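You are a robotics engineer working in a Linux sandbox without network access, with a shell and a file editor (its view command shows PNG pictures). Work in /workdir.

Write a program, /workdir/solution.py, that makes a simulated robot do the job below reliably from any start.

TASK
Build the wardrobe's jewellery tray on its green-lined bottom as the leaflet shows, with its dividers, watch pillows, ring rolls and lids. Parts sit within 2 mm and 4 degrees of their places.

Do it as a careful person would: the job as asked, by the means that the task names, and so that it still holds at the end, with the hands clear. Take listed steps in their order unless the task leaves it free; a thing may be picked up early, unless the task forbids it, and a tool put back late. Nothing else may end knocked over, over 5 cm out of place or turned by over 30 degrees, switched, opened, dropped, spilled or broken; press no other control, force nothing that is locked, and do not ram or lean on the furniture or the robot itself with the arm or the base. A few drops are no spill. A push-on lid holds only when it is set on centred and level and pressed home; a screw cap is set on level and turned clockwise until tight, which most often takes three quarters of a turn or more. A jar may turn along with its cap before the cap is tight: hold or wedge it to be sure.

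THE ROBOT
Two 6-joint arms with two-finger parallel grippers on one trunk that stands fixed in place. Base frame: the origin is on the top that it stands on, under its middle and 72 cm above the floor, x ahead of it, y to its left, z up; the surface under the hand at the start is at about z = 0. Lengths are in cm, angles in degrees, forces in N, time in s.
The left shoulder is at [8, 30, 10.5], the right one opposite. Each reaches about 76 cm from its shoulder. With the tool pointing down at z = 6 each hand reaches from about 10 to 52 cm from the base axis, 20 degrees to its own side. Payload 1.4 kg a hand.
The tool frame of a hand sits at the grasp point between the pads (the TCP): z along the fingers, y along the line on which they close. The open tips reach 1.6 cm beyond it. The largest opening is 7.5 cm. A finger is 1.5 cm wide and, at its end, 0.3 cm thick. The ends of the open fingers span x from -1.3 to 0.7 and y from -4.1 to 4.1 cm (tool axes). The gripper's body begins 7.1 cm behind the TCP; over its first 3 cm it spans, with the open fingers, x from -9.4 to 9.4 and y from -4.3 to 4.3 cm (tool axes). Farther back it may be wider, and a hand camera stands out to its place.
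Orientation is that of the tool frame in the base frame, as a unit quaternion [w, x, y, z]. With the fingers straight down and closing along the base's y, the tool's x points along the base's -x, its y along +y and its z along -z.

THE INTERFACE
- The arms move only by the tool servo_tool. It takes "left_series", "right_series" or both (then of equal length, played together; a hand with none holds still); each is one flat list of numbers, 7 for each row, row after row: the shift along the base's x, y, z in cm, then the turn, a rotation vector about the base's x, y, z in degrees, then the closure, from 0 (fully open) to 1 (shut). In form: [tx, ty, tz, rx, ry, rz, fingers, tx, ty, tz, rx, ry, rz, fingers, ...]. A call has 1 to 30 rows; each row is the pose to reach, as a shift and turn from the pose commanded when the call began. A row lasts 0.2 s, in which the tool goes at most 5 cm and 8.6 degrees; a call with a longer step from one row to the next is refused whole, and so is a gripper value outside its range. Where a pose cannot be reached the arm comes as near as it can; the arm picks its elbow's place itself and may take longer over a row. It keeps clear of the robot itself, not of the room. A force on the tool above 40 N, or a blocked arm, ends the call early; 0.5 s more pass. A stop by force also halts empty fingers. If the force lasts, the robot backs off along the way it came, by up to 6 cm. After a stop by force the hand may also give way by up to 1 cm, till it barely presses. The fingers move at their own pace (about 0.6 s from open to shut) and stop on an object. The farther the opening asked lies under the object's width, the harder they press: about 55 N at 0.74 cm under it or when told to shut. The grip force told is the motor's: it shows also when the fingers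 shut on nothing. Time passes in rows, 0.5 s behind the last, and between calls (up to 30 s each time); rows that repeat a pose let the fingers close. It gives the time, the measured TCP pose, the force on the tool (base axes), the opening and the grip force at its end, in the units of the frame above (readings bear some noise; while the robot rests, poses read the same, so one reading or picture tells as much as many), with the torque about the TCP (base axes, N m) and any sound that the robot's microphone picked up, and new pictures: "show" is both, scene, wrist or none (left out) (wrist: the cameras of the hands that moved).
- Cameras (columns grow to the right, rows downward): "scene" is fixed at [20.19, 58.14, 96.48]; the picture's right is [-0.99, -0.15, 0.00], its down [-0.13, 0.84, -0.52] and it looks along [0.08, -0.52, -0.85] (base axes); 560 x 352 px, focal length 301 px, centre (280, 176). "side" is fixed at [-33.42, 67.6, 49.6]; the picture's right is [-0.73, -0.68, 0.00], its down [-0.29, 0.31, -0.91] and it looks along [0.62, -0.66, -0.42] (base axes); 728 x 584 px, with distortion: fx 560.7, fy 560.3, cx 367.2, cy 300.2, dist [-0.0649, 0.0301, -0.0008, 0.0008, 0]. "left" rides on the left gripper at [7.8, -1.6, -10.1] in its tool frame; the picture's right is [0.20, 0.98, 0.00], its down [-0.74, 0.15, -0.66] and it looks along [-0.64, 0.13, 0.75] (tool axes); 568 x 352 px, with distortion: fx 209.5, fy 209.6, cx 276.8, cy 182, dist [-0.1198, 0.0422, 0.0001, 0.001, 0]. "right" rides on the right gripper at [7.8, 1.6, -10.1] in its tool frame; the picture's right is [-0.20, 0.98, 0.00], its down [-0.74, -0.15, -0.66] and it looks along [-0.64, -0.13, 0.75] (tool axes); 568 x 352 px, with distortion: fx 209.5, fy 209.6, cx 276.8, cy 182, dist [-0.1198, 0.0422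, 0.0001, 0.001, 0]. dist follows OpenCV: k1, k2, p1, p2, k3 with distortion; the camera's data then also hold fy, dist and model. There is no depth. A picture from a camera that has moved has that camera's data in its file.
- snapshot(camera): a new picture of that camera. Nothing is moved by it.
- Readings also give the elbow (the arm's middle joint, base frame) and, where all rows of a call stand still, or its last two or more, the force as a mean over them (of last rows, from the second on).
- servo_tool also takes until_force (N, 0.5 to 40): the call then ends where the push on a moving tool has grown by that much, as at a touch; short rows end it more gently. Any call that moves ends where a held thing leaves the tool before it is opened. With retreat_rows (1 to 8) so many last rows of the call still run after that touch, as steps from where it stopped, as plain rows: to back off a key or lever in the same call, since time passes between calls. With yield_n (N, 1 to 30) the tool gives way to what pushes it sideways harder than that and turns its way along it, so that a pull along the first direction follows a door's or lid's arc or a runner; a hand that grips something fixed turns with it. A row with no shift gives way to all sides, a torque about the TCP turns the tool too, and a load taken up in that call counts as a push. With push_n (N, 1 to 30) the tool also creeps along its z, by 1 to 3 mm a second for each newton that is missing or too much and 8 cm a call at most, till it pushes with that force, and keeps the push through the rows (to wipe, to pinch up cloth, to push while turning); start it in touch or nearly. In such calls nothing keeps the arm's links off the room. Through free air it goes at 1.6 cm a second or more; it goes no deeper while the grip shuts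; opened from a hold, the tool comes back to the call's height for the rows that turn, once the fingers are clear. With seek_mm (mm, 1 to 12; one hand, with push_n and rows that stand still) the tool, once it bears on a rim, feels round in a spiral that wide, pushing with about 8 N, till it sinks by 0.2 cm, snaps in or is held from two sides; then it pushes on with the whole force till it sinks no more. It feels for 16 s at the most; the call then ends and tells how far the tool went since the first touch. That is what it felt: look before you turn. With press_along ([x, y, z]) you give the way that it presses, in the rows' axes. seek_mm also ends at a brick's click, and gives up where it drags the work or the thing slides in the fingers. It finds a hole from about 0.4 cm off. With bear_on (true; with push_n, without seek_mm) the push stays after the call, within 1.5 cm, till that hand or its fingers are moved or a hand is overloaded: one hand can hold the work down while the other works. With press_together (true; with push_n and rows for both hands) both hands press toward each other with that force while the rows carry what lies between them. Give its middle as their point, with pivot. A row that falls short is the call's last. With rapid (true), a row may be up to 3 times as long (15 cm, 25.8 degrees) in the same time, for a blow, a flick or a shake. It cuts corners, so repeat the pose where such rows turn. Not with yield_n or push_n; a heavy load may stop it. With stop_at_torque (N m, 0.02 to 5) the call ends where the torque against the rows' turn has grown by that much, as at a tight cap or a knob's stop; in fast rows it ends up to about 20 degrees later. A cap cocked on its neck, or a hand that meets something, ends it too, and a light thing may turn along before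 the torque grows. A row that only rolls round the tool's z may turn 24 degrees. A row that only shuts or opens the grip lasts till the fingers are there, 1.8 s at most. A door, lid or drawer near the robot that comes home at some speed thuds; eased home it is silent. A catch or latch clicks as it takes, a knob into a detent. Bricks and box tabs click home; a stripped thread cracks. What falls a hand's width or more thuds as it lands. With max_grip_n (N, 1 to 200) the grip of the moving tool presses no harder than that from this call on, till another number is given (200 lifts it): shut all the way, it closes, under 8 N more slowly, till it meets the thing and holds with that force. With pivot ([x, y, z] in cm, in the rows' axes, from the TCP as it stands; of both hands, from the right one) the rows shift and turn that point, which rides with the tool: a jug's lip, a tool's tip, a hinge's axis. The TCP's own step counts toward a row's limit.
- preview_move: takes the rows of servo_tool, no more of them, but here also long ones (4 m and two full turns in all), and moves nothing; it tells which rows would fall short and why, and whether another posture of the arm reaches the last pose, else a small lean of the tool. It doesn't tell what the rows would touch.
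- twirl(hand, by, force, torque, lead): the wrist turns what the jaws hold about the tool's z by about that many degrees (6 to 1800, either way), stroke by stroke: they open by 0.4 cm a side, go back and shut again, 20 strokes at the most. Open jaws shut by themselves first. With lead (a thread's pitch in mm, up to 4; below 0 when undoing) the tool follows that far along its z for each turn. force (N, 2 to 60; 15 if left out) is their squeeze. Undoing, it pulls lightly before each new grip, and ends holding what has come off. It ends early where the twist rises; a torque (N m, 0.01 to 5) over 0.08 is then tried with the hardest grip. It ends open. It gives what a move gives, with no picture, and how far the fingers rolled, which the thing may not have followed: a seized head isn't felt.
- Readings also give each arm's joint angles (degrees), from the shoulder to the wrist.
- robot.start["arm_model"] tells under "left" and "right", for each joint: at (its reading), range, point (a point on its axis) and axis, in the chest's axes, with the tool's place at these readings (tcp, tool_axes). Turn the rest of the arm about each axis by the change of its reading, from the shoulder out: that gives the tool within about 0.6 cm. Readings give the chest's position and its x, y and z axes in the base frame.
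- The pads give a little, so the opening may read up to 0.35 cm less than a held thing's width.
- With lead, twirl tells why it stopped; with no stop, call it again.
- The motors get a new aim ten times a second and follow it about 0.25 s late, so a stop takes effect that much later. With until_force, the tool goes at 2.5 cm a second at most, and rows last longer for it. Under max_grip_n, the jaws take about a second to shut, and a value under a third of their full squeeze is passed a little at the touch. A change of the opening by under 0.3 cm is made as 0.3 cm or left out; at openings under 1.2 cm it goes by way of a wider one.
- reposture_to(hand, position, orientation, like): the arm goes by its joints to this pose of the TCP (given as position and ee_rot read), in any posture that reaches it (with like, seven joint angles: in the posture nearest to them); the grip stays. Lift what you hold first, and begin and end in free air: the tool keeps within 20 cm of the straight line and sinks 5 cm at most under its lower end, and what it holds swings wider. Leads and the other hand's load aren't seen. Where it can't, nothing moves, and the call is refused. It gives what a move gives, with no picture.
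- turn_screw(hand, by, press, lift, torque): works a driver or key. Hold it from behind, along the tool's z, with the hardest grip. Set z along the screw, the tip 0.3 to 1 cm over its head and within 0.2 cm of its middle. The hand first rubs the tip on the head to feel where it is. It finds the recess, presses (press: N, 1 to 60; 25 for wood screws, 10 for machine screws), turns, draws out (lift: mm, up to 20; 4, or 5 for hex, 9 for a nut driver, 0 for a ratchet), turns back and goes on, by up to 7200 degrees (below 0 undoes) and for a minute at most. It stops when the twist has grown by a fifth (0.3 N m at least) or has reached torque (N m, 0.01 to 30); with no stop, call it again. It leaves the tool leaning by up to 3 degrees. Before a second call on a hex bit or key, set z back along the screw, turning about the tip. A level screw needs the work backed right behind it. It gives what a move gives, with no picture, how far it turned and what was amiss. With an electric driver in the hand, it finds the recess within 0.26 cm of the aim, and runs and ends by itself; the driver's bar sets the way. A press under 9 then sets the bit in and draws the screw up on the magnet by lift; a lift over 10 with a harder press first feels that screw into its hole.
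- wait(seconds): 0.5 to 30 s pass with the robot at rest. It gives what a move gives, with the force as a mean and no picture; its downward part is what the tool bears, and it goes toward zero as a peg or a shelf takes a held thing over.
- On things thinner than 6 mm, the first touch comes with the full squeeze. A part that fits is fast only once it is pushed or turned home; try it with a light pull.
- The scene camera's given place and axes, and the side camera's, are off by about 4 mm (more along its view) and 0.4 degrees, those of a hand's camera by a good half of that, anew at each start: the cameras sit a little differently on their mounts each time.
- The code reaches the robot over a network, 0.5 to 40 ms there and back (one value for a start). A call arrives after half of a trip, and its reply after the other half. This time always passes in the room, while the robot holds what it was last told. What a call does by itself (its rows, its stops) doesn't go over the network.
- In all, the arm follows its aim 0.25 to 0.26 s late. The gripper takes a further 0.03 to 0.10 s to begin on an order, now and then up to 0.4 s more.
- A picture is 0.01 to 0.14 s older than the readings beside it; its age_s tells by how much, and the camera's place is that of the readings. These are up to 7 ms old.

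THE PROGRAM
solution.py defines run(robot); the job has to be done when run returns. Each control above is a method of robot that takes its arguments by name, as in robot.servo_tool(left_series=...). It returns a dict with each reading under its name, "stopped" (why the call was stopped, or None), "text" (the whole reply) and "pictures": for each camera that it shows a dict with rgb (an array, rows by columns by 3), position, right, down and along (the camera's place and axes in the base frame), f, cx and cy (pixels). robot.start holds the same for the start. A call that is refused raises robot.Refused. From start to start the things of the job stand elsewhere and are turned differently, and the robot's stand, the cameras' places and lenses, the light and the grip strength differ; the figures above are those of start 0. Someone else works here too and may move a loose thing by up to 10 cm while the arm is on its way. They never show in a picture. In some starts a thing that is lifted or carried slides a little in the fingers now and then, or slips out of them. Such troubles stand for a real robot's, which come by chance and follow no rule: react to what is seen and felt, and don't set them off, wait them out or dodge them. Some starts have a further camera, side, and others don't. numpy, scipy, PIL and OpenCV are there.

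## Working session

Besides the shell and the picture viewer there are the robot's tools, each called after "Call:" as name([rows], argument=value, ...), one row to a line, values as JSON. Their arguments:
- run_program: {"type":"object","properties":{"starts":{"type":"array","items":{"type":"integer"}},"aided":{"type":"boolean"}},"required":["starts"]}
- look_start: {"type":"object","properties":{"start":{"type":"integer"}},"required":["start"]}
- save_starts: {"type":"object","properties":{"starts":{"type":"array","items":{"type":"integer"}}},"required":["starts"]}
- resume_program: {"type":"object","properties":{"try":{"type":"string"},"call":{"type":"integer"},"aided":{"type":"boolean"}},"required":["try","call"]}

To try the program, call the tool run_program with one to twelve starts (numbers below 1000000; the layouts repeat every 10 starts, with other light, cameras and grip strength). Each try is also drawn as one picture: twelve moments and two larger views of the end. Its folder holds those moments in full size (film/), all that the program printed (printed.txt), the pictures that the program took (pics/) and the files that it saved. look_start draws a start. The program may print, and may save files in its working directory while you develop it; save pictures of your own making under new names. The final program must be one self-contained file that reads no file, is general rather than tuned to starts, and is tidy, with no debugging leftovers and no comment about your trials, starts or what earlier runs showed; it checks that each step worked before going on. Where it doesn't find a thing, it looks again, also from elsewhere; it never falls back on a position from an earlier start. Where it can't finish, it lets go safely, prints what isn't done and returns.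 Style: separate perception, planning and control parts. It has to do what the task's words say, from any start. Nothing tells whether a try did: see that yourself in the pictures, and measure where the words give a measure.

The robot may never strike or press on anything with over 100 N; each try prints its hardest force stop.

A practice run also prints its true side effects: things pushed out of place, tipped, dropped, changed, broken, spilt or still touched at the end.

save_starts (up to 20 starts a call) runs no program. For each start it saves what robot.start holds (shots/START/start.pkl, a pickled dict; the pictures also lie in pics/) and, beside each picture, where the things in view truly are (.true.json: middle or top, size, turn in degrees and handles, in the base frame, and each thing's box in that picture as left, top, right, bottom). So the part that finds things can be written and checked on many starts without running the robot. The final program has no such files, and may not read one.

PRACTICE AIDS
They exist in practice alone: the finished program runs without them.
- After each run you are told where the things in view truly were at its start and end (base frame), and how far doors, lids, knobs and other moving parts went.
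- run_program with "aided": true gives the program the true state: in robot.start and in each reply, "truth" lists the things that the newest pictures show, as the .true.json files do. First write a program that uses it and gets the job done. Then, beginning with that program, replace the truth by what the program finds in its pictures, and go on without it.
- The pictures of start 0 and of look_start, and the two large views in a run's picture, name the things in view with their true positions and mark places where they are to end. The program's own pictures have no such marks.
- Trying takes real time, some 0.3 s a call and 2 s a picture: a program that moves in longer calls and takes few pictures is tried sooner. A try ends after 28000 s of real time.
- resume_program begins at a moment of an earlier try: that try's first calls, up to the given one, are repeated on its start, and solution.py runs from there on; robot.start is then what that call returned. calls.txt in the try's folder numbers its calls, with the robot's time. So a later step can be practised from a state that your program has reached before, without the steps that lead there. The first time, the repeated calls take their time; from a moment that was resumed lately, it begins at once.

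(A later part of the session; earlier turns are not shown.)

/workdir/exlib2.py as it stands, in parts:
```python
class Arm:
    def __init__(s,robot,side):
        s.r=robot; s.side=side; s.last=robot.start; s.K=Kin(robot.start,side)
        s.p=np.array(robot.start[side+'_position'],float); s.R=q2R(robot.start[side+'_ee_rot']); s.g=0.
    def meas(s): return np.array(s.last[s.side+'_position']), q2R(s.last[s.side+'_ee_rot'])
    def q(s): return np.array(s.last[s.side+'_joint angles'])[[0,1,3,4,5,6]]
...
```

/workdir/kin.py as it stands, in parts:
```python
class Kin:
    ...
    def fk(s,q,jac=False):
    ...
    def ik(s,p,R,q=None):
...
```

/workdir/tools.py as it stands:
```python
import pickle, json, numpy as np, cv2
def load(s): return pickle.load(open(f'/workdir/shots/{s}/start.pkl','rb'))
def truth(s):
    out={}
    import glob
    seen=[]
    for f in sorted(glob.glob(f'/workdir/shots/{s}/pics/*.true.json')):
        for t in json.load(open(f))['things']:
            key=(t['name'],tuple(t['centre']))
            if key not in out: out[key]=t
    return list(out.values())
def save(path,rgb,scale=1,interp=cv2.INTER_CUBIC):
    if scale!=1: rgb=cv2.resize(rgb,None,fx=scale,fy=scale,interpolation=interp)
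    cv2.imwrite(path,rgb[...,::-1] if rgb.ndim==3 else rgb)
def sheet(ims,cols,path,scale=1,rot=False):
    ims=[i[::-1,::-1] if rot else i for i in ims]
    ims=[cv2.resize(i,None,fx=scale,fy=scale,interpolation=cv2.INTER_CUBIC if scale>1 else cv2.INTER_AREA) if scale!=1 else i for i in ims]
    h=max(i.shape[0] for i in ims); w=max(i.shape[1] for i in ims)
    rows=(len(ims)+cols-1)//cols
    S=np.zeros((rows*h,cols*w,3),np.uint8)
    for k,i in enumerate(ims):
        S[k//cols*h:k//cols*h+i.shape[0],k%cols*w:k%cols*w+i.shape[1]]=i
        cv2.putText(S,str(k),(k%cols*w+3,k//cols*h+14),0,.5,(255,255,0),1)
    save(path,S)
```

```bash
mkdir -p /workdir/dev; cd /workdir; cat > dev/core0.py <<'E'
import itertools, numpy as np, cv2
from scipy.spatial import ConvexHull
def rot(v): return cv2.Rodrigues(np.radians(np.asarray(v,float)))[0]
def rotvec(R):
    from scipy.spatial.transform import Rotation
    return np.degrees(Rotation.from_matrix(R).as_rotvec())
def pose(p=(0,0,0),R=None):
    T=np.eye(4); T[:3,3]=p
    if R is not None: T[:3,:3]=R
    return T
def flat(x,y,z,yaw=0): return pose((x,y,z),rot((0,0,yaw)))
def twist(d): return pose(d[:3],rot(d[3:]))
def untwist(T): return np.r_[T[:3,3],rotvec(T[:3,:3])]
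def inv(T): return pose(-T[:3,:3].T@T[:3,3],T[:3,:3].T)
def apply(T,P): return np.asarray(P)@T[:3,:3].T+T[:3,3]
TABLE,WALNUT,GREEN,PINE,RED,CREAM,BRASS,BLACK=range(8)
class Solid:
    def __init__(s,cloud,material,smooth=True):
        s.material=material; s.smooth=smooth
        h=ConvexHull(cloud); s.cloud=np.asarray(cloud,float)[h.vertices]
        s.planes=np.unique(h.equations.round(5),axis=0)
        s.lo,s.hi=s.cloud.min(0),s.cloud.max(0)
def box(x,y,z,m): return Solid(np.array(list(itertools.product(x,y,z)),float),m,False)
def peg(x,y,rings,m):
    a=np.linspace(0,2*np.pi,16,endpoint=False)
    return Solid(np.array([[x+r*np.cos(t),y+r*np.sin(t),z] for r,z in rings for t in a]),m)
def cushion(size,r,m):
    d=np.array([v for v in itertools.product((0,.42,1),repeat=3) if max(v)==1]); d/=np.linalg.norm(d,axis=1)[:,None]
    core=np.array(size)/2-r
    return Solid(np.vstack([(core+r*d)*s for s in itertools.product((-1,1),repeat=3)])+[0,0,size[2]/2],m)
class Shape:
    def __init__(s,solids):
        s.solids=solids
        s.lo=np.min([b.lo for b in solids],0); s.hi=np.max([b.hi for b in solids],0)
        boxes=[b for b in solids if not b.smooth]; rows=[]
        for k,b in enumerate(boxes):
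            for ax in range(3):
                i,j=(ax+1)%3,(ax+2)%3; L=b.hi[ax]-b.lo[ax]
                if L<.2: continue
                n=max(2,int(L/.3)); f=(np.arange(n)+.5)/n
                for si,sj in itertools.product((0,1),repeat=2):
                    P=np.zeros((n,3)); P[:,ax]=b.lo[ax]+f*L; P[:,i]=(b.lo,b.hi)[si][i]; P[:,j]=(b.lo,b.hi)[sj][j]
                    quad=[]
                    for di,dj in ((-1,-1),(1,-1),(1,1),(-1,1)):
                        Q=P.copy(); Q[:,i]+=.004*di; Q[:,j]+=.004*dj
                        m=np.full(n,-1)
                        for c in boxes: m[((Q>c.lo)&(Q<c.hi)).all(1)]=c.material
                        quad.append(m)
                    a,b_,c_,d=quad
                    keep=~(((a==b_)&(c_==d))|((a==d)&(b_==c_)))&(np.min(quad,0)<0)
                    F=np.zeros((n,3)); F[:,ax]=f; F[:,i]=si; F[:,j]=sj
                    rows.append(np.c_[P,np.full(n,ax),np.full(n,L/n),np.full(n,solids.index(b)),F][keep])
        rows=np.vstack(rows) if rows else np.zeros((0,9))
        rows=rows[np.unique(rows[:,:4].round(3),axis=0,return_index=True)[1]]
        s.points=rows[:,:3]; s.tangents=np.eye(3)[rows[:,3].astype(int)]*rows[:,4:5]; s.owner=rows[:,5].astype(int); s.frac=rows[:,6:9]
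def cast(origin,rays,bodies):
    n=len(rays); depth=np.full(n,1e4); who=np.full(n,-1); mat=np.full(n,-1); normal=np.zeros((n,3))
    for k,(shape,T) in enumerate(bodies):
        o=T[:3,:3].T@(origin-T[:3,3]); d=rays@T[:3,:3]; d=np.where(np.abs(d)<1e-9,1e-9,d)
        a,b=(shape.lo-o)/d,(shape.hi-o)/d
        t0,t1=np.minimum(a,b).max(1),np.maximum(a,b).min(1)
        idx=np.nonzero((t0<t1)&(t1>0)&(t0<depth))[0]
        if not len(idx): continue
        d=d[idx]
        for s in shape.solids:
            den=d@s.planes[:,:3].T; den=np.where(np.abs(den)<1e-9,1e-9,den)
            t=-(s.planes[:,:3]@o+s.planes[:,3])/den
            ent=np.where(den<0,t,-1e9); face=ent.argmax(1); t0=ent.max(1); t1=np.where(den>0,t,1e9).min(1)
            hit=(t0<t1)&(t0>0)&(t0<depth[idx]); h=idx[hit]
            depth[h]=t0[hit]; who[h]=k; mat[h]=s.material
            normal[h]=0 if s.smooth else s.planes[face[hit],:3]@T[:3,:3].T
    return depth,who,mat,normal
class View:
    def __init__(s,pic):
        s.rgb=pic['rgb'].astype(np.float32); s.h,s.w=s.rgb.shape[:2]
        u,_,v=np.linalg.svd(np.array([pic['right'],pic['down'],pic['along']]).T)
        s.T=pose(pic['position'],u@v); s.read=s.T.copy()
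        s.f=np.array([pic['f'],pic.get('fy',pic['f'])]); s.c=np.array([pic['cx'],pic['cy']])+OFF
        s.dist=np.array(pic.get('dist',np.zeros(5)),float)
        s.K=np.array([[s.f[0],0,s.c[0]],[0,s.f[1],s.c[1]],[0,0,1]])
    def project(s,X,T=None):
        T=s.T if T is None else T
        Y=(X-T[:3,3])@T[:3,:3]; z=np.maximum(Y[...,2],1e-3)
        x,y=np.clip(Y[...,0]/z,-3,3),np.clip(Y[...,1]/z,-3,3); r=x*x+y*y; k1,k2,p1,p2,k3=s.dist
        g=1+r*(k1+r*(k2+r*k3))
        return np.stack([x*g+2*p1*x*y+p2*(r+2*x*x),y*g+p1*(r+2*y*y)+2*p2*x*y],-1)*s.f+s.c,Y[...,2]
    def rays(s,uv):
        x=cv2.undistortPointsIter(np.ascontiguousarray(uv,float).reshape(-1,1,2),s.K,s.dist,None,None,(3,20,1e-7)).reshape(-1,2)
        return np.c_[x,np.ones(len(x))]@s.T[:3,:3].T
    def inside(s,uv,m=0): return (uv[...,0]>m)&(uv[...,0]<s.w-1-m)&(uv[...,1]>m)&(uv[...,1]<s.h-1-m)
OFF=-.5
COL={TABLE:((0,0,-.1),(.04,.05,.3)),WALNUT:((.38,-.27,-.9),(.12,.14,.5)),GREEN:((-.36,-.18,-.65),(.12,.08,.3)),PINE:((.2,-.52,-.2),(.07,.22,.45)),
     RED:((1.25,.25,-1.1),(.35,.15,.4)),CREAM:((.09,-.19,-.05),(.04,.07,.25)),BRASS:((.25,-1.1,-.1),(.1,.3,.4)),BLACK:((0,0,-1.5),(.1,.1,.45))}
def features(v):
    g=np.mgrid[5:60:1.5,-60:60:1.5].reshape(2,-1).T; uv,z=v.project(np.c_[g,0*g[:,0]]); ok=v.inside(uv,1)&(z>1)
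    im=np.log(cv2.GaussianBlur(v.rgb,(0,0),.6)+6)
    F=np.dstack([im[...,0]-im[...,1],im[...,2]-im[...,1],im.mean(2)])
    px=F[uv[ok,1].astype(int),uv[ok,0].astype(int)]
    px=px[(px[:,2]>4.6)&(np.abs(px[:,0]+.02)<.12)&(np.abs(px[:,1]-.01)<.12)]
    return F-np.median(px,0)
def classes(F):
    L=np.dstack([np.exp(-.5*(((F-m)/s)**2).sum(2))/np.prod(s) for m,s in (COL[k] for k in range(8))])
    return (L/(L.sum(2,keepdims=True)+.3)).astype(np.float32)
def sample(img,uv):
    sh=uv.shape[:-1]; m=uv.reshape(-1,sh[-1],2).astype(np.float32)
    return cv2.remap(img,m,None,cv2.INTER_LINEAR,borderMode=cv2.BORDER_REPLICATE).reshape(*sh,-1)
def outline(v,shape,T):
    P,D,own,fr=[shape.points],[shape.tangents],[shape.owner],[shape.frac]
    eye=apply(inv(T),v.T[:3,3])
    for k,s in enumerate(shape.solids):
        if s.smooth:
            uv,z=v.project(apply(T,s.cloud))
            if z.min()<1: continue
            Y=apply(inv(v.T)@T,s.cloud)
            ring=s.cloud[cv2.convexHull((Y[:,:2]/Y[:,2:]).astype(np.float32),returnPoints=False)[:,0]]
            for a,b in zip(ring,np.roll(ring,-1,0)):
                n=max(1,int(np.linalg.norm(b-a)/.3)); p=a+np.outer((np.arange(n)+.5)/n,b-a)
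                P.append(p); D.append(np.tile((b-a)/n,(n,1))); own.append(np.full(n,k)); fr.append((p-s.lo)/(s.hi-s.lo))
    return np.vstack(P),np.vstack(D),np.concatenate(own),np.vstack(fr)
def predict(v,bodies,targets):
    out=[]
    for k in targets:
        shape,T=bodies[k]; P,D,own,fr=outline(v,shape,T)
        X=apply(T,P); uv,z=v.project(X); t=v.project(apply(T,P+D*.1))[0]-uv; L=np.linalg.norm(t,axis=1)+1e-9
        ok=(z>2)&v.inside(uv,4)&(L>.02)
        sm=np.array([s.smooth for s in shape.solids])[own]
        out.append(np.c_[np.full(len(P),k),P,uv,-t[:,1]/L,t[:,0]/L,z,L*10,sm,own,fr][ok])
    A=np.vstack(out)
    if not len(A): return None
    k,P,uv,n,z,L,sm=A[:,0].astype(int),A[:,1:4],A[:,4:6],A[:,6:8],A[:,8],A[:,9],A[:,10]>0
    offs=np.array([-2.2,-.3,.3,2.2])
    dep,who,mat,nor=[a.reshape(len(A),4,*a.shape[1:]) for a in cast(v.T[:3,3],v.rays(uv[:,None]+offs[None,:,None]*n[:,None]),bodies)]
    near=np.minimum(dep[:,1],dep[:,2]); tol=np.where(sm,1.2,.15+z*.012)
    own=((who[:,1]==k)&(np.abs(dep[:,1]-z)<tol))|((who[:,2]==k)&(np.abs(dep[:,2]-z)<tol))
    same=lambda a,b:(mat[:,a]==mat[:,b])&(np.abs(nor[:,a]-nor[:,b]).sum(1)<.3)
    ok=own&(near>z-tol)&~same(1,2)&(mat!=BLACK).all(1)
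    clean=same(0,1)&same(2,3)
    wz=np.array([apply(bodies[i][1],p)[2] for i,p in zip(k,P)])
    return {a:b[ok] for a,b in dict(body=k,P=P,uv=uv,n=n,z=z,L=L,clean=clean,mat=mat[:,[0,3]],mat0=mat[:,1:3],nor=nor[:,1:3],dep=dep[:,1:3],own=A[:,11].astype(int),frac=A[:,12:15],wz=wz,sm=sm).items()}
def match(v,E,reach):
    s=np.arange(-reach-2.5,reach+2.6,.5); n=E['n']; t=n[:,::-1]*[1,-1]
    at=E['uv'][:,None]+s[None,:,None]*n[:,None]
    prof=sum(sample(v.rgb,at+d*t[:,None]) for d in (-1,0,1))/3
    g=np.linalg.norm(prof[:,2:]-prof[:,:-2]+.7*np.pad(prof[:,4:]-prof[:,:-4],((0,0),(1,1),(0,0))),axis=2)/2.4
    g=np.pad(g,((0,0),(1,1)))
    pr=np.concatenate([sample(v.P[...,:4].copy(),at),sample(v.P[...,4:].copy(),at)],2)
    r=np.arange(len(n)); ml,mr=E['mat'].T
    pl=np.where(ml[:,None]>=0,pr[r,:,ml],1-pr[r,:,mr]); pp=np.where(mr[:,None]>=0,pr[r,:,mr],1-pr[r,:,ml])
    i=np.arange(5,len(s)-5)
    sc=(g[:,i]>=g[:,i-1])*(g[:,i]>g[:,i+1])*g[:,i]/(g[:,i]+12)*(.08+pl[:,i-4])*(.08+pp[:,i+4])*np.exp(-.5*(s[i]/(reach*.8))**2)
    b=sc.argmax(1); best=sc[r,b]; b=b+5
    a,c,d=g[r,b-1],g[r,b],g[r,b+1]
    off=s[b]+.25*(a-d)/np.minimum(a-2*c+d,-1e-6)
    E['obs']=E['uv']+off[:,None]*n; E['g']=c; E['score']=best; E['off']=off
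    E['w']=np.minimum(1,best/.25)*np.minimum(1,E['L']/3)*np.where(E['clean'],1,.15)*(c>3.5)*(best>.02)*np.where(E['wz']<.45,.15,1)
    return E
def fingers(side,width,grow=.25):
    out=[]; m=1 if side=='left' else -1
    secs=[(1.55,-.8,.6,.22),(-2,-3.3,.9,.6),(-5.5,-5,1.2,2.4),(-7.3,-5.5,1.2,2.4)]
    for sg in (-1,1):
        for a,b in zip(secs,secs[1:]):
            out.append(Solid(np.array([[x,sg*(width/2+y),z+grow] for z,x0,x1,t in (a,b) for x in (x0-grow,x1+grow) for y in (-grow*.6,t+grow)]),BLACK))
    out.append(box((-1.5,.7),sorted((m*(width/2-3.8),m*(width/2+2))),(-8,-6.1),BLACK))
    out.append(box((-9,.1),(-5.8,5.4) if m>0 else (-5.4,5.8),(-14,-6.9),BLACK))
    return Shape(out)
def draw(v,E,scale=2,obs=True):
    im=cv2.resize(v.rgb.astype(np.uint8),None,fx=scale,fy=scale,interpolation=cv2.INTER_CUBIC)
    if E is None: return im
    for i,u in enumerate(E['uv']):
        c=(0,255,255) if 'w' not in E or (E['w'][i]>.05 and abs(E['off'][i])<.8) else (255,0,255) if E['w'][i]>.05 else (0,0,255)
        x,y=((u+.5)*scale).astype(int); im[y:y+1+(scale>2),x:x+1+(scale>2)]=c
    return im
E
cat > dev/geom.py <<'E'
from core0 import *
D0=dict(bt=.8,gx=11.9,gy=8.3,gt=.04,px=9.,py=8.9,pr=.3,
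  e0=11.85,e1=12.95,ed=.4,d0=3.8,d1=4.5,dd=.4,  s0=2.6,s1=3.3,sd=.4, n0=3.8,n1=4.5,nz=1.8, m0=2.6,m1=3.3,mz=1.8,
  lt=.5,lp=.4,kr=.6,plx=3.7,ply=2.3,pilr=1.2,rolr=1.1,
  LW=27.,LT=1.2,LH=4.5,SW=17.3,ST=1.,LD=24.5,DT=.6,DH=3.6,SD=17.3,BX=27.,BY=19.,lx=8.3,ly=5.)
def spans(L,cuts):
    e=[-L/2]+sorted([s*c for c in cuts for s in (-1,1)])+[L/2]
    return list(zip(e[::2],e[1::2]))
def solids(d):
    g=type('d',(),d); S={}
    S['bottom']=[box((-g.BX/2,g.BX/2),(-g.BY/2,g.BY/2),(0,g.bt),WALNUT),box((-g.gx,g.gx),(-g.gy,g.gy),(g.bt,g.bt+g.gt),GREEN)]+[peg(x*g.px,y*g.py,[(g.pr,g.bt),(g.pr,1.65),(g.pr*.6,1.8)],PINE) for x in (-1,1) for y in (-1,1)]
    S['long tray wall']=[box((-g.LW/2,g.LW/2),(-g.LT/2,g.LT/2-g.ed),(0,g.LH),WALNUT)]+[box(x,(g.LT/2-g.ed,g.LT/2),(0,g.LH),WALNUT) for x in spans(g.LW,(g.e0,g.e1,g.d0,g.d1))]
    S['short tray wall']=[box((-g.SW/2,g.SW/2),(-g.ST/2,g.ST/2-g.sd),(0,g.LH),WALNUT)]+[box(x,(g.ST/2-g.sd,g.ST/2),(0,g.LH),WALNUT) for x in spans(g.SW,(g.s0,g.s1))]
    y=(-g.DT/2,g.DT/2)
    S['long divider']=[box((-g.LD/2,g.LD/2),y,(0,g.nz),PINE)]+[box(x,y,(g.nz,g.DH),PINE) for x in spans(g.LD,(g.n0,g.n1))]
    S['short divider']=[box((-g.SD/2,g.SD/2),y,(g.mz,g.DH),PINE)]+[box(x,y,(0,g.mz),PINE) for x in spans(g.SD,(g.m0,g.m1))]
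    S['cell lid']=[box((-g.lx/2,g.lx/2),(-g.ly/2,g.ly/2),(g.lp,g.lp+g.lt),WALNUT),box((-g.plx,g.plx),(-g.ply,g.ply),(0,g.lp),WALNUT),peg(0,0,[(g.kr,g.lp+g.lt),(g.kr,2.6)],BRASS)]
    S['watch pillow']=[cushion((7.2,5,3.8),g.pilr,CREAM)]
    S['ring roll']=[cushion((7.6,2.5,3.2),g.rolr,RED)]
    S['lined tray bottom']=S.pop('bottom')
    return S
def shapes(d): return {k:Shape(v) for k,v in solids(d).items()}
def q2R(q):
    from scipy.spatial.transform import Rotation
    return Rotation.from_quat([q[1],q[2],q[3],q[0]]).as_matrix()
def fitcam(v,bodies,fing,targets,sched=(22,14,8,4,2.5,2.5)):
    for reach in sched:
        E=predict(v,bodies+[(fing[0],v.T@fing[1])],targets)
        if E is None or len(E['z'])<10: return None
        match(v,E,reach)
        X=np.array([apply(bodies[k][1],p) for k,p in zip(E['body'],E['P'])])
        for it in range(6):
            res=lambda T:((v.project(X,T)[0]-E['obs'])*E['n']).sum(1)
            r=res(v.T); J=np.array([(res(v.T@twist(np.eye(6)[i]*1e-3))-r)/1e-3 for i in range(6)]).T
            c=max(.4,reach*.5*.7**it); w=E['w']/(1+(r/c)**2)**2
            W=np.diag(1/np.r_[1,1,1,4,4,4]**2)*c*c*4
            H=J.T@(J*w[:,None])+W
            v.T=v.T@twist(-np.linalg.solve(H,J.T@(w*r)+W@untwist(inv(v.read)@v.T)))
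    E['r']=r; E['H']=H
    return E
E
cat > dev/t1.py <<'E'
import sys,pickle,time; sys.path[:0]=['/workdir','/workdir/dev']
from geom import *
from tools import sheet
st,L=pickle.load(open(f'/workdir/runs/006_start{sys.argv[1]}/log.pkl','rb'))
SH=shapes(D0)
bodies=[(SH[t['name']],flat(*t['centre'][:2],t['foot_top_z'][0],t['yaw'])) for t in st['truth'] if t['name'] in SH]
out=[]; res=[]
for l in L:
    if not l['rep']['pictures']: continue
    side=l['side']; r=l['rep']; v=View(r['pictures'][side]); v.P=classes(features(v))
    tool=pose(r[side+'_position'],q2R(r[side+'_ee_rot']))
    t0=time.time()
    E=fitcam(v,bodies,(fingers(side,r[side+'_gripper_width']),inv(v.read)@tool),range(len(bodies)))
    d=v.T@inv(v.read); tt=v.T@inv(v.read)@tool
    print(len(out),side,(tt[:3,3]-tool[:3,3]).round(2),rotvec(d[:3,:3]).round(1),'in %.2f'%((E['w']*(abs(E['r'])<1)).sum()/E['w'].sum()),int(E['w'].sum()),'%.1fs'%(time.time()-t0))
    out.append(draw(v,E,1.5)); res.append(v.T)
pickle.dump(res,open(f'/workdir/tmp/cams{sys.argv[1]}.pkl','wb'))
sheet([out[i] for i in (8,12,22,36,44,50)],2,'/workdir/tmp/a.png',rot=True)
E
python3 dev/t1.py 10 | awk 'NR%2==1'
```

```text
0 left [-0.19 -0.09  0.13] [-0.5  3.2 -1.2] in 0.85 675 0.3s
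2 left [-0.26 -0.12  0.05] [-0.2  2.7 -1.1] in 0.90 651 0.3s
4 left [-0.28 -0.15  0.04] [-0.1  2.6 -1.2] in 0.89 644 0.3s
6 left [ 0.43  1.48 -0.14] [ 2.6  1.9 -1.5] in 0.87 609 0.5s
8 left [ 0.63  1.58 -0.1 ] [ 2.7  1.5 -1.4] in 0.91 535 0.5s
10 left [ 0.12  0.48 -0.1 ] [ 1.8  3.  -1.3] in 0.93 541 0.4s
12 left [ 0.65  1.6  -0.89] [ 3.8 -0.3 -1. ] in 0.92 435 0.4s
14 left [ 0.1   0.78 -0.49] [ 2.6  2.6 -1.3] in 0.92 858 0.4s
16 left [ 0.55  1.48 -0.44] [ 2.2  2.2 -1.3] in 0.93 610 0.5s
18 left [ 0.26  1.32 -0.25] [ 2.6  1.8 -1.8] in 0.90 661 0.5s
20 left [-0.23  0.15 -0.29] [-0.6  2.7 -1.4] in 0.91 608 0.6s
22 left [-0.16 -0.56  0.1 ] [-0.8  2.6 -0.9] in 0.70 379 0.3s
24 left [-0.51 -0.55  0.36] [-2.5  1.4 -1.6] in 0.80 498 0.3s
26 left [-0.24  0.18  0.08] [-0.3  2.4 -0.9] in 0.90 735 0.4s
28 right [ 0.28  0.15 -0.2 ] [0.5 2.  0.6] in 0.87 536 0.3s
30 right [ 0.29  0.14 -0.19] [0.5 2.  0.6] in 0.88 541 0.3s
32 right [ 0.28  0.13 -0.19] [0.5 2.  0.6] in 0.88 556 0.3s
34 right [ 0.58 -0.83 -0.53] [-1.4  1.4  0.3] in 0.78 569 0.3s
36 right [ 0.1  -0.43 -0.66] [-1.3  0.7  0.7] in 0.91 543 0.5s
38 right [ 0.35 -0.46 -0.61] [-2.   0.6  0.5] in 0.89 584 0.5s
40 right [ 0.54 -0.76 -0.63] [-1.8  1.2  0.5] in 0.93 416 0.4s
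42 right [ 0.53 -0.59 -0.69] [-2.9  0.4  0.4] in 0.94 636 0.4s
44 right [ 0.19 -0.47 -0.48] [-2.1  0.8  0.4] in 0.93 466 0.5s
46 right [ 0.45 -0.53 -0.72] [-2.8 -0.3 -0. ] in 0.87 485 0.4s
48 right [-0.18  0.47  0.11] [-1.6  0.   1. ] in 0.68 571 0.4s
50 right [-0.02  0.41 -0.28] [1.  1.8 0.5] in 0.89 373 0.2s
52 right [-0.07  0.43 -0.35] [0.5 1.4 0.4] in 0.92 454 0.7s
54 right [-0.05  0.64  0.05] [-1.7  0.9  1.8] in 0.69 420 0.3s
```

View /workdir/tmp/a.png

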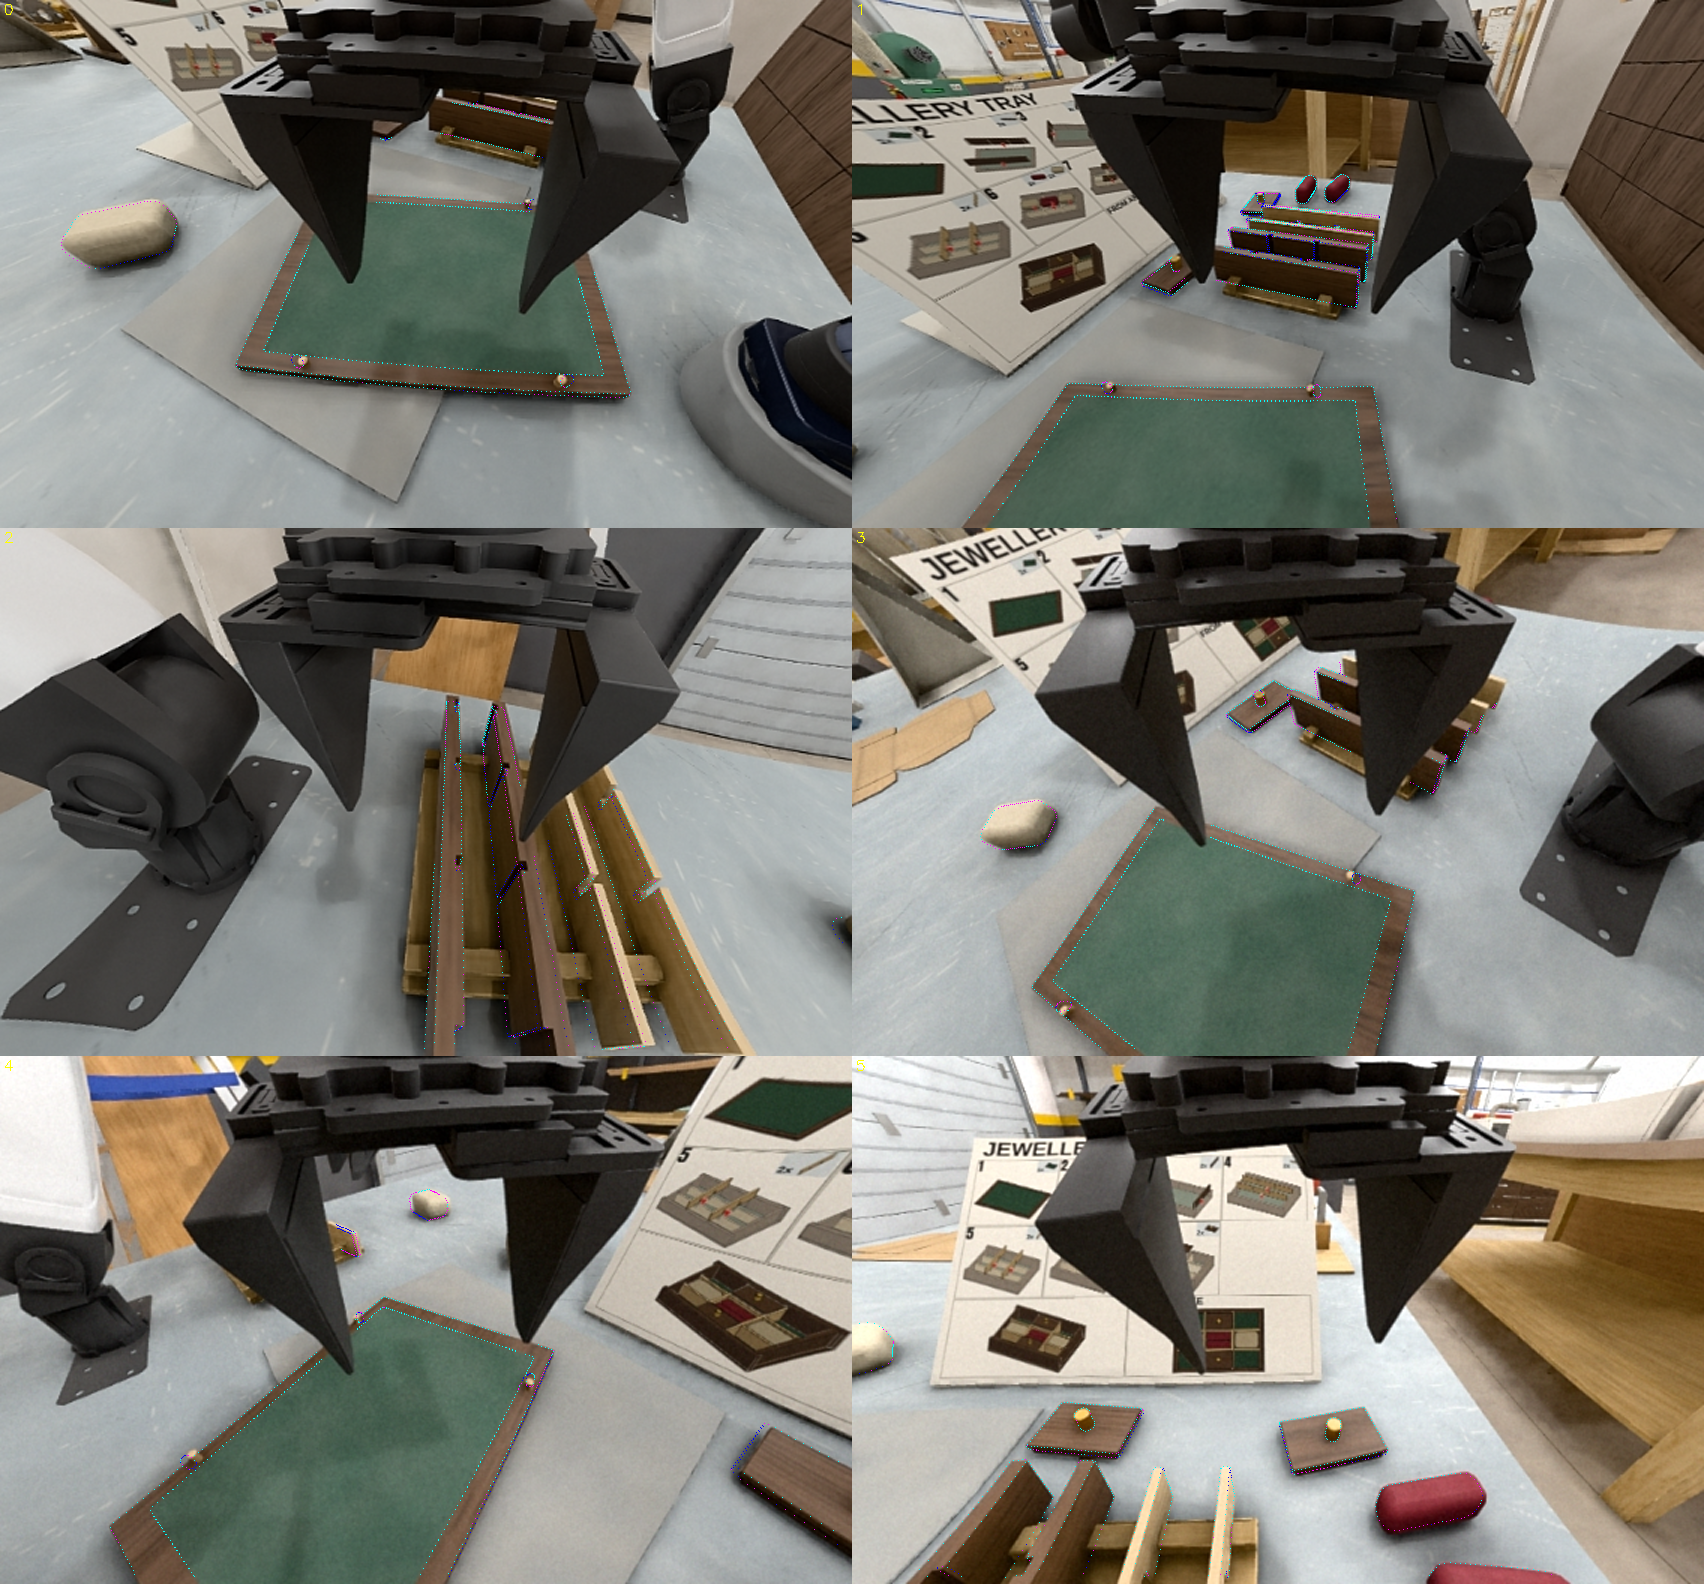

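```bash
cd /workdir; cat > dev/t2.py <<'E'
import sys,pickle,time; sys.path[:0]=['/workdir','/workdir/dev']
from geom import *
import core0
from tools import sheet
d=dict(D0); d.update(px=8.5)
views=[]
for s in (10,20,30):
    st,L=pickle.load(open(f'/workdir/runs/006_start{s}/log.pkl','rb'))
    SH=shapes(d)
    names=[t['name'] for t in st['truth'] if t['name'] in SH]
    P0=[flat(*t['centre'][:2],t['foot_top_z'][0],t['yaw']) for t in st['truth'] if t['name'] in SH]
    bodies=[(SH[n],T) for n,T in zip(names,P0)]
    k=0
    for l in L:
        if not l['rep']['pictures']: continue
        k+=1
        if k%28 in (1,2,3,4,5): continue
        side=l['side']; r=l['rep']; v=View(r['pictures'][side]); v.P=classes(features(v)).astype(np.float16)
        v.tool=pose(r[side+'_position'],q2R(r[side+'_ee_rot'])); v.side=side; v.start=s; v.q=np.array(r[side+'_joint angles']); v.cmd=pose(l['cp'],l['cR']); v.force=r[side+'_wrist_force']
        v.fing=(fingers(side,r[side+'_gripper_width']),inv(v.read)@v.tool)
        P=v.P; v.P=P.astype(np.float32); fitcam(v,bodies,v.fing,range(len(bodies))); v.P=P; v.rgb=v.rgb.astype(np.uint8)
        views.append(v)
poses=[T.copy() for T in P0]
free=['bt','gx','gy','px','py','pr','e0','e1','ed','d0','d1','s0','s1','sd','n0','n1','nz','m0','m1','mz','lt','lp','kr','plx','ply','pilr','rolr','LT','ST','DT','LH','DH','SW','LD','SD','LW','lx','ly']
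off=np.zeros(2)
for it in range(6):
    SH=shapes(d); bodies=[(SH[n],T) for n,T in zip(names,poses)]
    S0=solids(d); Sd={f:solids({**d,f:d[f]+1e-3}) for f in free}
    nb=len(names); N=len(free)+6*nb+3
    H=np.zeros((N,N)); b=np.zeros(N); keep=[]; rr=[]
    for v in views:
        P=v.P; rgb=v.rgb; v.P=P.astype(np.float32); v.rgb=rgb.astype(np.float32)
        E=predict(v,bodies+[(v.fing[0],v.T@v.fing[1])],range(nb)); match(v,E,4 if it<3 else 2.5); v.P=P; v.rgb=rgb
        k=E['body']; Ts=np.array(poses)[k]; X=np.einsum('nij,nj->ni',Ts[:,:3,:3],E['P'])+Ts[:,:3,3]
        f=lambda X:((v.project(X)[0]-E['obs'])*E['n']).sum(1)
        r=f(X); g=np.array([(f(X+np.eye(3)[i]*1e-3)-r)/1e-3 for i in range(3)]).T
        gl=np.einsum('nij,ni->nj',Ts[:,:3,:3],g); J=np.zeros((len(r),N))
        for j in range(nb):
            m=k==j
            if not m.any(): continue
            J[m,len(free)+6*j:len(free)+6*j+6]=np.c_[gl[m],np.radians(np.cross(E['P'][m],gl[m]))]
            n=names[j]
            for i,fr in enumerate(free):
                dlo=np.array([a.lo-c.lo for a,c in zip(Sd[fr][n],S0[n])])/1e-3; dhi=np.array([a.hi-c.hi for a,c in zip(Sd[fr][n],S0[n])])/1e-3
                o=E['own'][m]; J[m,i]=((dlo[o]*(1-E['frac'][m])+dhi[o]*E['frac'][m])*gl[m]).sum(1)
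        J[:,-3:-1]=E['n']
        at=E['obs'][:,None]+np.array([-2,2])[None,:,None]*E['n'][:,None]; lum=sample(v.rgb,at).astype(float).sum(2)
        J[:,-1]=(lum[:,1]-lum[:,0])/(lum.sum(1)+1)
        if it==0: bias=0.
        r=r+J[:,-1]*bias
        gc=g@v.T[:3,:3]; Jc=-np.c_[gc,np.radians(np.cross(apply(inv(v.T),X),gc))]
        c=(1.5,1,.7,.5,.5,.5)[it]; w=E['w']/(1+(r/c)**2)**2*(E['z']<45)
        Hc=Jc.T@(Jc*w[:,None])+np.eye(6)*.1; Hx=Jc.T@(J*w[:,None]); bc=Jc.T@(w*r); Hi=np.linalg.inv(Hc)
        H+=J.T@(J*w[:,None])-Hx.T@Hi@Hx; b+=J.T@(w*r)-Hx.T@Hi@bc; keep.append((Hi,Hx,bc)); rr.append(r[(E['w']>.3)&(E['z']<45)]); v.E=E; v.H=Hc
    W=np.zeros(N); e=np.zeros(N); W[:len(free)]=1/.3**2; e[:len(free)]=[d[f]-D0[f] for f in free]
    for j in range(nb):
        sl=slice(len(free)+6*j,len(free)+6*j+6); W[sl]=1/np.array([.04,.04,.005,.02 if 'wall' not in names[j] and 'div' not in names[j] else 1,.02,.4])**2; e[sl]=untwist(inv(P0[j])@poses[j])
    W[-3:]=1
    x=-np.linalg.solve(H+np.diag(W),b+W*e); sd=np.sqrt(np.diag(np.linalg.inv(H+np.diag(W))))
    for i,f in enumerate(free): d[f]+=x[i]
    for j in range(nb): poses[j]=poses[j]@twist(x[len(free)+6*j:len(free)+6*j+6])
    off+=x[-3:-1]; bias+=x[-1]
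    for v,(Hi,Hx,bc) in zip(views,keep):
        v.T=v.T@twist(-Hi@(bc+Hx@x)); v.c=v.c+x[-3:-1]; v.K[:2,2]=v.c
    rr=np.concatenate(rr); print(it,'mad',np.median(abs(rr))/.6745,'off',off,'bias',bias)
print(' '.join('%s=%.3f(%.3f)'%(f,d[f],sd[i]) for i,f in enumerate(free)))
for n,a,T in zip(names,P0,poses): print(n,untwist(inv(a)@T).round(2))
for v in views: v.P=None; v.fing=None
pickle.dump((d,names,poses,views),open('/workdir/tmp/ba.pkl','wb'))
E
time python3 dev/t2.py
```

```text
0 mad 0.4457214975966139 off [-0.03669616 -0.20638393] bias -0.24115387779780223
1 mad 0.3215099557778207 off [-0.05541298 -0.27131773] bias -0.31590253134960156
2 mad 0.29496536164865617 off [-0.05190747 -0.28848022] bias -0.3485120611438805
3 mad 0.2596957567824424 off [-0.04893564 -0.2768583 ] bias -0.3679352856777369
4 mad 0.25278388143801356 off [-0.04512378 -0.25469629] bias -0.3820061226702637
5 mad 0.24828981550398213 off [-0.04235852 -0.23630065] bias -0.3925419263401659
bt=0.850(0.008) gx=11.858(0.002) gy=8.261(0.002) px=8.509(0.006) py=8.906(0.006) pr=0.281(0.005) e0=11.877(0.017) e1=12.938(0.018) ed=0.396(0.007) d0=3.877(0.012) d1=4.517(0.014) s0=2.563(0.012) s1=3.249(0.013) sd=0.406(0.012) n0=3.867(0.009) n1=4.532(0.010) nz=1.703(0.026) m0=2.560(0.019) m1=3.251(0.019) mz=1.822(0.041) lt=0.647(0.054) lp=0.391(0.054) kr=0.601(0.016) plx=3.825(0.053) ply=2.479(0.020) pilr=1.200(0.300) rolr=1.100(0.300) LT=1.206(0.003) ST=0.970(0.004) DT=0.592(0.003) LH=4.466(0.007) DH=3.515(0.008) SW=17.280(0.012) LD=24.457(0.023) SD=17.257(0.018) LW=27.007(0.027) lx=8.244(0.014) ly=4.897(0.010)
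lined tray bottom [ 0.03 -0.04 -0.   -0.   -0.02  0.47]
long tray wall [-0.03 -0.03 -0.    0.28  0.01  0.02]
short tray wall [ 0.03  0.01 -0.   -0.16 -0.01 -0.38]
long divider [-0.02  0.01 -0.    0.11 -0.    0.01]
short divider [-0.04 -0.01  0.    0.24  0.   -0.4 ]
watch pillow [ 0.01  0.06  0.   -0.   -0.    0.43]
ring roll [-0.01  0.03  0.   -0.   -0.   -0.56]
cell lid [ 0.01 -0.02 -0.   -0.    0.    0.46]
long tray wall [-0.02 -0.02  0.   -0.03 -0.01 -0.03]
short tray wall [ 0.02 -0.03 -0.   -0.06  0.   -0.4 ]
long divider [ 0.02 -0.02 -0.    0.15 -0.    0.02]
short divider [ 0.02 -0.01 -0.    0.18 -0.   -0.45]
watch pillow [ 0.01  0.02  0.   -0.   -0.    0.05]
ring roll [-0.02  0.03  0.   -0.   -0.   -0.36]
cell lid [ 0.01  0.   -0.   -0.   -0.    0.14]
real	2m40.389s
user	3m48.589s
sys	0m2.034s
```

```bash
cd /workdir; cat > dev/t3.py <<'E'
import sys,pickle,time; sys.path[:0]=['/workdir','/workdir/dev']
from geom import *
exec(open('/workdir/kin.py').read())
np.set_printoptions(suppress=True,precision=2,linewidth=200)
d,names,poses,views=pickle.load(open('/workdir/tmp/ba.pkl','rb'))
for s in (10,20,30):
  st,L=pickle.load(open(f'/workdir/runs/006_start{s}/log.pkl','rb'))
  for side in ('left','right'):
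    K=Kin(st,side); V=[v for v in views if v.start==s and v.side==side]
    A=[];y=[];Ws=[];raw=[]
    for v in V:
        q=v.q[[0,1,3,4,5,6]]; p,R,J=K.fk(q,True)
        fkerr=np.linalg.norm(p-v.tool[:3,3])
        ax=J[3:].T; c=v.read[:3,3]; Rc=v.read[:3,:3]
        Jc=np.vstack([Rc.T@(np.radians(J[:3].T+np.cross(ax,c-p))).T,Rc.T@ax.T])  # per degree
        e=untwist(inv(v.read)@v.T)
        # gravity levers: hand mass near the roll axis, forearm, upper arm
        hand=p+R@[-4.4,0,-13]
        lev=(J[:3].T+np.cross(ax,hand-p))[:,2]/30
        qc=K.ik(v.cmd[:3,3],v.cmd[:3,:3],q)[0]
        A.append((Jc,lev,np.sign(qc-K.ik(v.tool[:3,3],v.tool[:3,:3],q)[0]),q)); y.append(e); raw.append(np.r_[q.round(),np.linalg.solve(Jc,e),lev[1:5],fkerr])
        C=np.linalg.inv(v.H)*.3**2*4+np.diag(np.r_[.03,.03,.03,.1,.1,.1]**2); Ws.append(np.linalg.cholesky(np.linalg.inv(C)).T)
    if s==10 and side=='left': print(np.array(raw))
    for name,f in (('off',lambda J,l,sg,q:J),('off+sag',lambda J,l,sg,q:np.c_[J,(J*l)[:,1:]]),('+sign',lambda J,l,sg,q:np.c_[J,(J*l)[:,1:],(J*np.tanh(l*40))[:,3:]]),('+dir',lambda J,l,sg,q:np.c_[J,(J*l)[:,1:],(J*sg)]),('+scale',lambda J,l,sg,q:np.c_[J,(J*l)[:,1:],(J*(q-K.q0)/50)])):
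        M=[np.c_[np.eye(6),f(*a)] for a in A]; n=M[0].shape[1]
        pri=np.diag(1/np.r_[[.2]*3,[.3]*3,[3]*(n-6)]); w=np.ones(len(M))
        for it in range(5):
            x=np.linalg.lstsq(np.vstack([W@m*k for W,m,k in zip(Ws,M,w)]+[pri]),np.concatenate([W@e*k for W,e,k in zip(Ws,y,w)]+[np.zeros(n)]),rcond=None)[0]
            r=np.array([e-m@x for e,m in zip(y,M)]); z=np.array([np.linalg.norm(W@a) for W,a in zip(Ws,r)]); w=1/np.sqrt(1+(z/2/np.median(z))**2)
        print(s,side,name,'mad',np.median(abs(r),0)/.6745,'z %.1f'%np.median(z), x if name!='off' and s==10 else '')
E
python3 dev/t3.py
```

```text
[[  1.    16.    84.    80.    90.     0.    -0.09   2.29  -2.33   2.99  -0.64  -1.3   -1.08  -0.83   0.01  -0.     0.05]
 [ 54.     7.   101.    66.    97.    -9.    -2.12   0.71  -0.18   2.38  -0.53  -3.17  -0.98  -0.88  -0.04   0.02   0.05]
 [ 48.    29.    62.    71.    82.     4.    -1.01   1.55  -1.73   3.72  -0.25  -2.41  -1.36  -0.93  -0.11  -0.02   0.08]
 [ 61.    12.    92.    73.    89.   -16.    -2.16   0.61  -0.1    2.74  -0.29  -3.16  -1.04  -0.86  -0.02  -0.     0.05]
 [ 62.    18.    78.    76.    85.    83.    -4.38   0.73  -2.32   4.26  -4.    -5.38  -1.16  -0.89  -0.06  -0.01   0.02]
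 [ 35.    25.    70.    82.    86.    81.    -0.59   2.59  -3.4    4.02  -0.01  -1.91  -1.23  -0.85  -0.02  -0.01   0.06]
 [ 60.    29.    62.    76.    93.    75.    -0.75   0.6   -0.53   2.93   0.22  -2.27  -1.33  -0.91  -0.09   0.01   0.1 ]
 [ 76.    30.    55.    76.    96.    -3.    -1.64  -0.32   1.7    2.12  -0.5   -2.71  -1.36  -0.91  -0.11   0.01   0.06]
 [ 77.    31.    57.    73.    95.   -37.    -1.84  -0.71   2.4    1.6   -0.56  -2.8   -1.39  -0.93  -0.12   0.01   0.05]
 [ 42.    27.    69.    71.    81.    71.    -0.77   2.39  -3.03   4.3   -0.14  -2.15  -1.31  -0.92  -0.08  -0.02   0.01]
 [ 46.     8.    90.    66.    87.   -50.    -2.     1.07  -0.4    2.73  -0.85  -2.93  -1.06  -0.94  -0.1   -0.01   0.06]
 [ 51.    22.    67.    78.    88.   -53.    -1.86   1.02  -0.81   3.11  -0.65  -2.82  -1.23  -0.89  -0.08  -0.     0.05]
 [ 60.    42.    45.    78.    89.    -8.    -1.42   1.22  -1.3    3.62  -0.34  -2.47  -1.49  -0.9   -0.1   -0.     0.07]
 [ 52.    11.    84.    75.    88.   -22.    -1.65   0.83  -0.26   2.69  -0.5   -2.99  -1.06  -0.89  -0.06  -0.     0.03]
 [ 36.    16.    76.    74.    93.    74.    -0.6    2.16  -2.35   3.48  -0.26  -1.98  -1.15  -0.91  -0.09   0.01   0.03]
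 [  5.    -2.   112.    65.    90.   -61.    -0.74   2.17  -1.36   2.22  -0.98  -1.99  -0.84  -0.86  -0.03   0.     0.04]
 [ -7.   -12.   118.    65.    96.   -54.     0.62  -0.2   -0.02   1.55  -0.45  -0.35  -0.71  -0.9   -0.06   0.01   0.04]
 [-11.   -35.   131.    74.    94.    77.     1.7    1.95  -0.87   1.51  -0.28   0.8   -0.39  -0.89  -0.06   0.01   0.03]
 [-27.    -9.   111.    71.    86.    72.     0.84   2.75  -1.52   2.03  -0.56  -0.39  -0.75  -0.89  -0.05  -0.01   0.06]
 [-36.   -19.   110.    74.    89.   -19.    -0.73   0.01  -0.12   2.05  -1.77  -1.63  -0.63  -0.91  -0.09  -0.     0.07]
 [  4.   -30.   134.    54.    93.   -31.    -0.23   0.66   0.95   0.06  -0.45  -0.93  -0.54  -0.97  -0.13   0.01   0.04]
 [  7.     8.   100.    72.    96.   -29.    -0.67   1.92  -1.76   2.49  -0.81  -1.68  -0.96  -0.84   0.     0.01   0.05]
 [-22.   -12.   122.    62.    90.    -4.     0.84   0.62  -0.07   1.41  -1.11  -0.43  -0.7   -0.89  -0.05  -0.     0.04]]
10 left off mad [0.39 0.42 0.25 0.79 0.38 0.37] z 15.5 
10 left off+sag mad [0.39 0.41 0.22 0.72 0.36 0.29] z 15.8 [-0.21 -0.65  0.36  0.07  0.26  0.25 -1.56  1.69 -5.03  3.63 -0.99 -2.65  0.39 -2.7  -8.1  -8.07 -0.02]
10 left +sign mad [0.39 0.4  0.17 0.74 0.42 0.36] z 16.2 [-0.22 -0.72  0.43  0.11  0.26  0.26 -1.57  1.61 -5.62  3.71 -0.99 -2.65  0.35 -3.13 -5.14 -0.17 -0.02 -0.4  -0.39 -0.79]
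10 left +dir mad [0.37 0.26 0.19 0.69 0.56 0.4 ] z 15.0 [ -0.22  -0.4    0.26  -0.07   0.22   0.23  -1.55   1.62  -3.66   3.13  -1.01  -2.6    0.35  -1.81  -8.75 -14.24  -0.01  -0.38   0.11   0.17   0.08   0.13   0.14]
10 left +scale mad [0.38 0.3  0.19 0.51 0.37 0.66] z 13.3 [ -0.18   0.06  -0.51   0.06   0.04   0.09  -0.85  10.6   -9.96   1.92  -0.74  -2.36   7.44 -11.02  -3.1   -0.12  -0.01  -0.74   4.46  -0.46   3.61  -0.68  -0.  ]
10 right off mad [0.22 0.15 0.16 0.65 0.33 0.43] z 11.8 
10 right off+sag mad [0.2  0.17 0.19 0.8  0.35 0.48] z 11.4 [ 0.17 -0.3   0.61  0.08  0.14 -0.23 -0.75  0.9  -0.57  2.17  0.01 -1.33 -0.04  0.93 -3.64  5.74 -0.04]
10 right +sign mad [0.21 0.17 0.18 0.71 0.33 0.52] z 11.1 [ 0.18 -0.29  0.6   0.08  0.14 -0.22 -0.75  0.91 -0.6   2.02  0.02 -1.33 -0.03  0.85 -1.57 -0.   -0.03 -0.29  0.23 -1.39]
10 right +dir mad [0.13 0.13 0.2  0.67 0.27 0.29] z 9.6 [ 0.16 -0.21  0.59 -0.06  0.16 -0.16 -0.67  1.02 -0.07  2.07  0.03 -1.31  0.04  1.23 -2.52 13.95  0.01 -0.21 -0.06 -0.06 -0.13 -0.32  0.05]
10 right +scale mad [0.12 0.2  0.11 0.56 0.22 0.56] z 10.4 [ 0.14 -0.44  0.71  0.08  0.12 -0.12 -0.04  7.05 -5.72  2.68  0.06 -1.28  4.78 -4.45  0.5   0.5   0.02 -0.82  3.51 -0.22 -0.53 -0.37 -0.1 ]
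20 left off mad [0.41 0.38 0.43 1.03 0.4  0.52] z 16.7 
20 left off+sag mad [0.39 0.36 0.38 1.03 0.51 0.49] z 18.2 
20 left +sign mad [0.38 0.37 0.3  1.05 0.44 0.55] z 17.6 
20 left +dir mad [0.51 0.35 0.31 0.85 0.46 0.59] z 16.3 
20 left +scale mad [0.42 0.32 0.25 0.79 0.65 0.7 ] z 15.4 
20 right off mad [0.22 0.14 0.15 0.64 0.35 0.39] z 11.5 
20 right off+sag mad [0.24 0.14 0.17 0.7  0.34 0.48] z 11.2 
20 right +sign mad [0.22 0.14 0.16 0.61 0.35 0.51] z 10.9 
20 right +dir mad [0.19 0.1  0.24 0.61 0.27 0.29] z 9.1 
20 right +scale mad [0.16 0.21 0.08 0.59 0.17 0.41] z 9.9 
30 left off mad [0.47 0.45 0.31 0.9  0.49 0.55] z 17.4 
30 left off+sag mad [0.41 0.38 0.29 1.01 0.51 0.44] z 18.2 
30 left +sign mad [0.39 0.34 0.22 1.04 0.58 0.49] z 17.4 
30 left +dir mad [0.4  0.43 0.22 0.94 0.53 0.58] z 16.9 
30 left +scale mad [0.39 0.31 0.17 0.66 0.6  0.68] z 13.3 
30 right off mad [0.21 0.15 0.15 0.61 0.36 0.52] z 11.4 
30 right off+sag mad [0.2  0.16 0.16 0.58 0.33 0.48] z 11.0 
30 right +sign mad [0.19 0.16 0.16 0.61 0.37 0.45] z 10.7 
30 right +dir mad [0.18 0.13 0.12 0.69 0.29 0.42] z 9.5 
30 right +scale mad [0.17 0.17 0.1  0.56 0.28 0.64] z 9.1 
```

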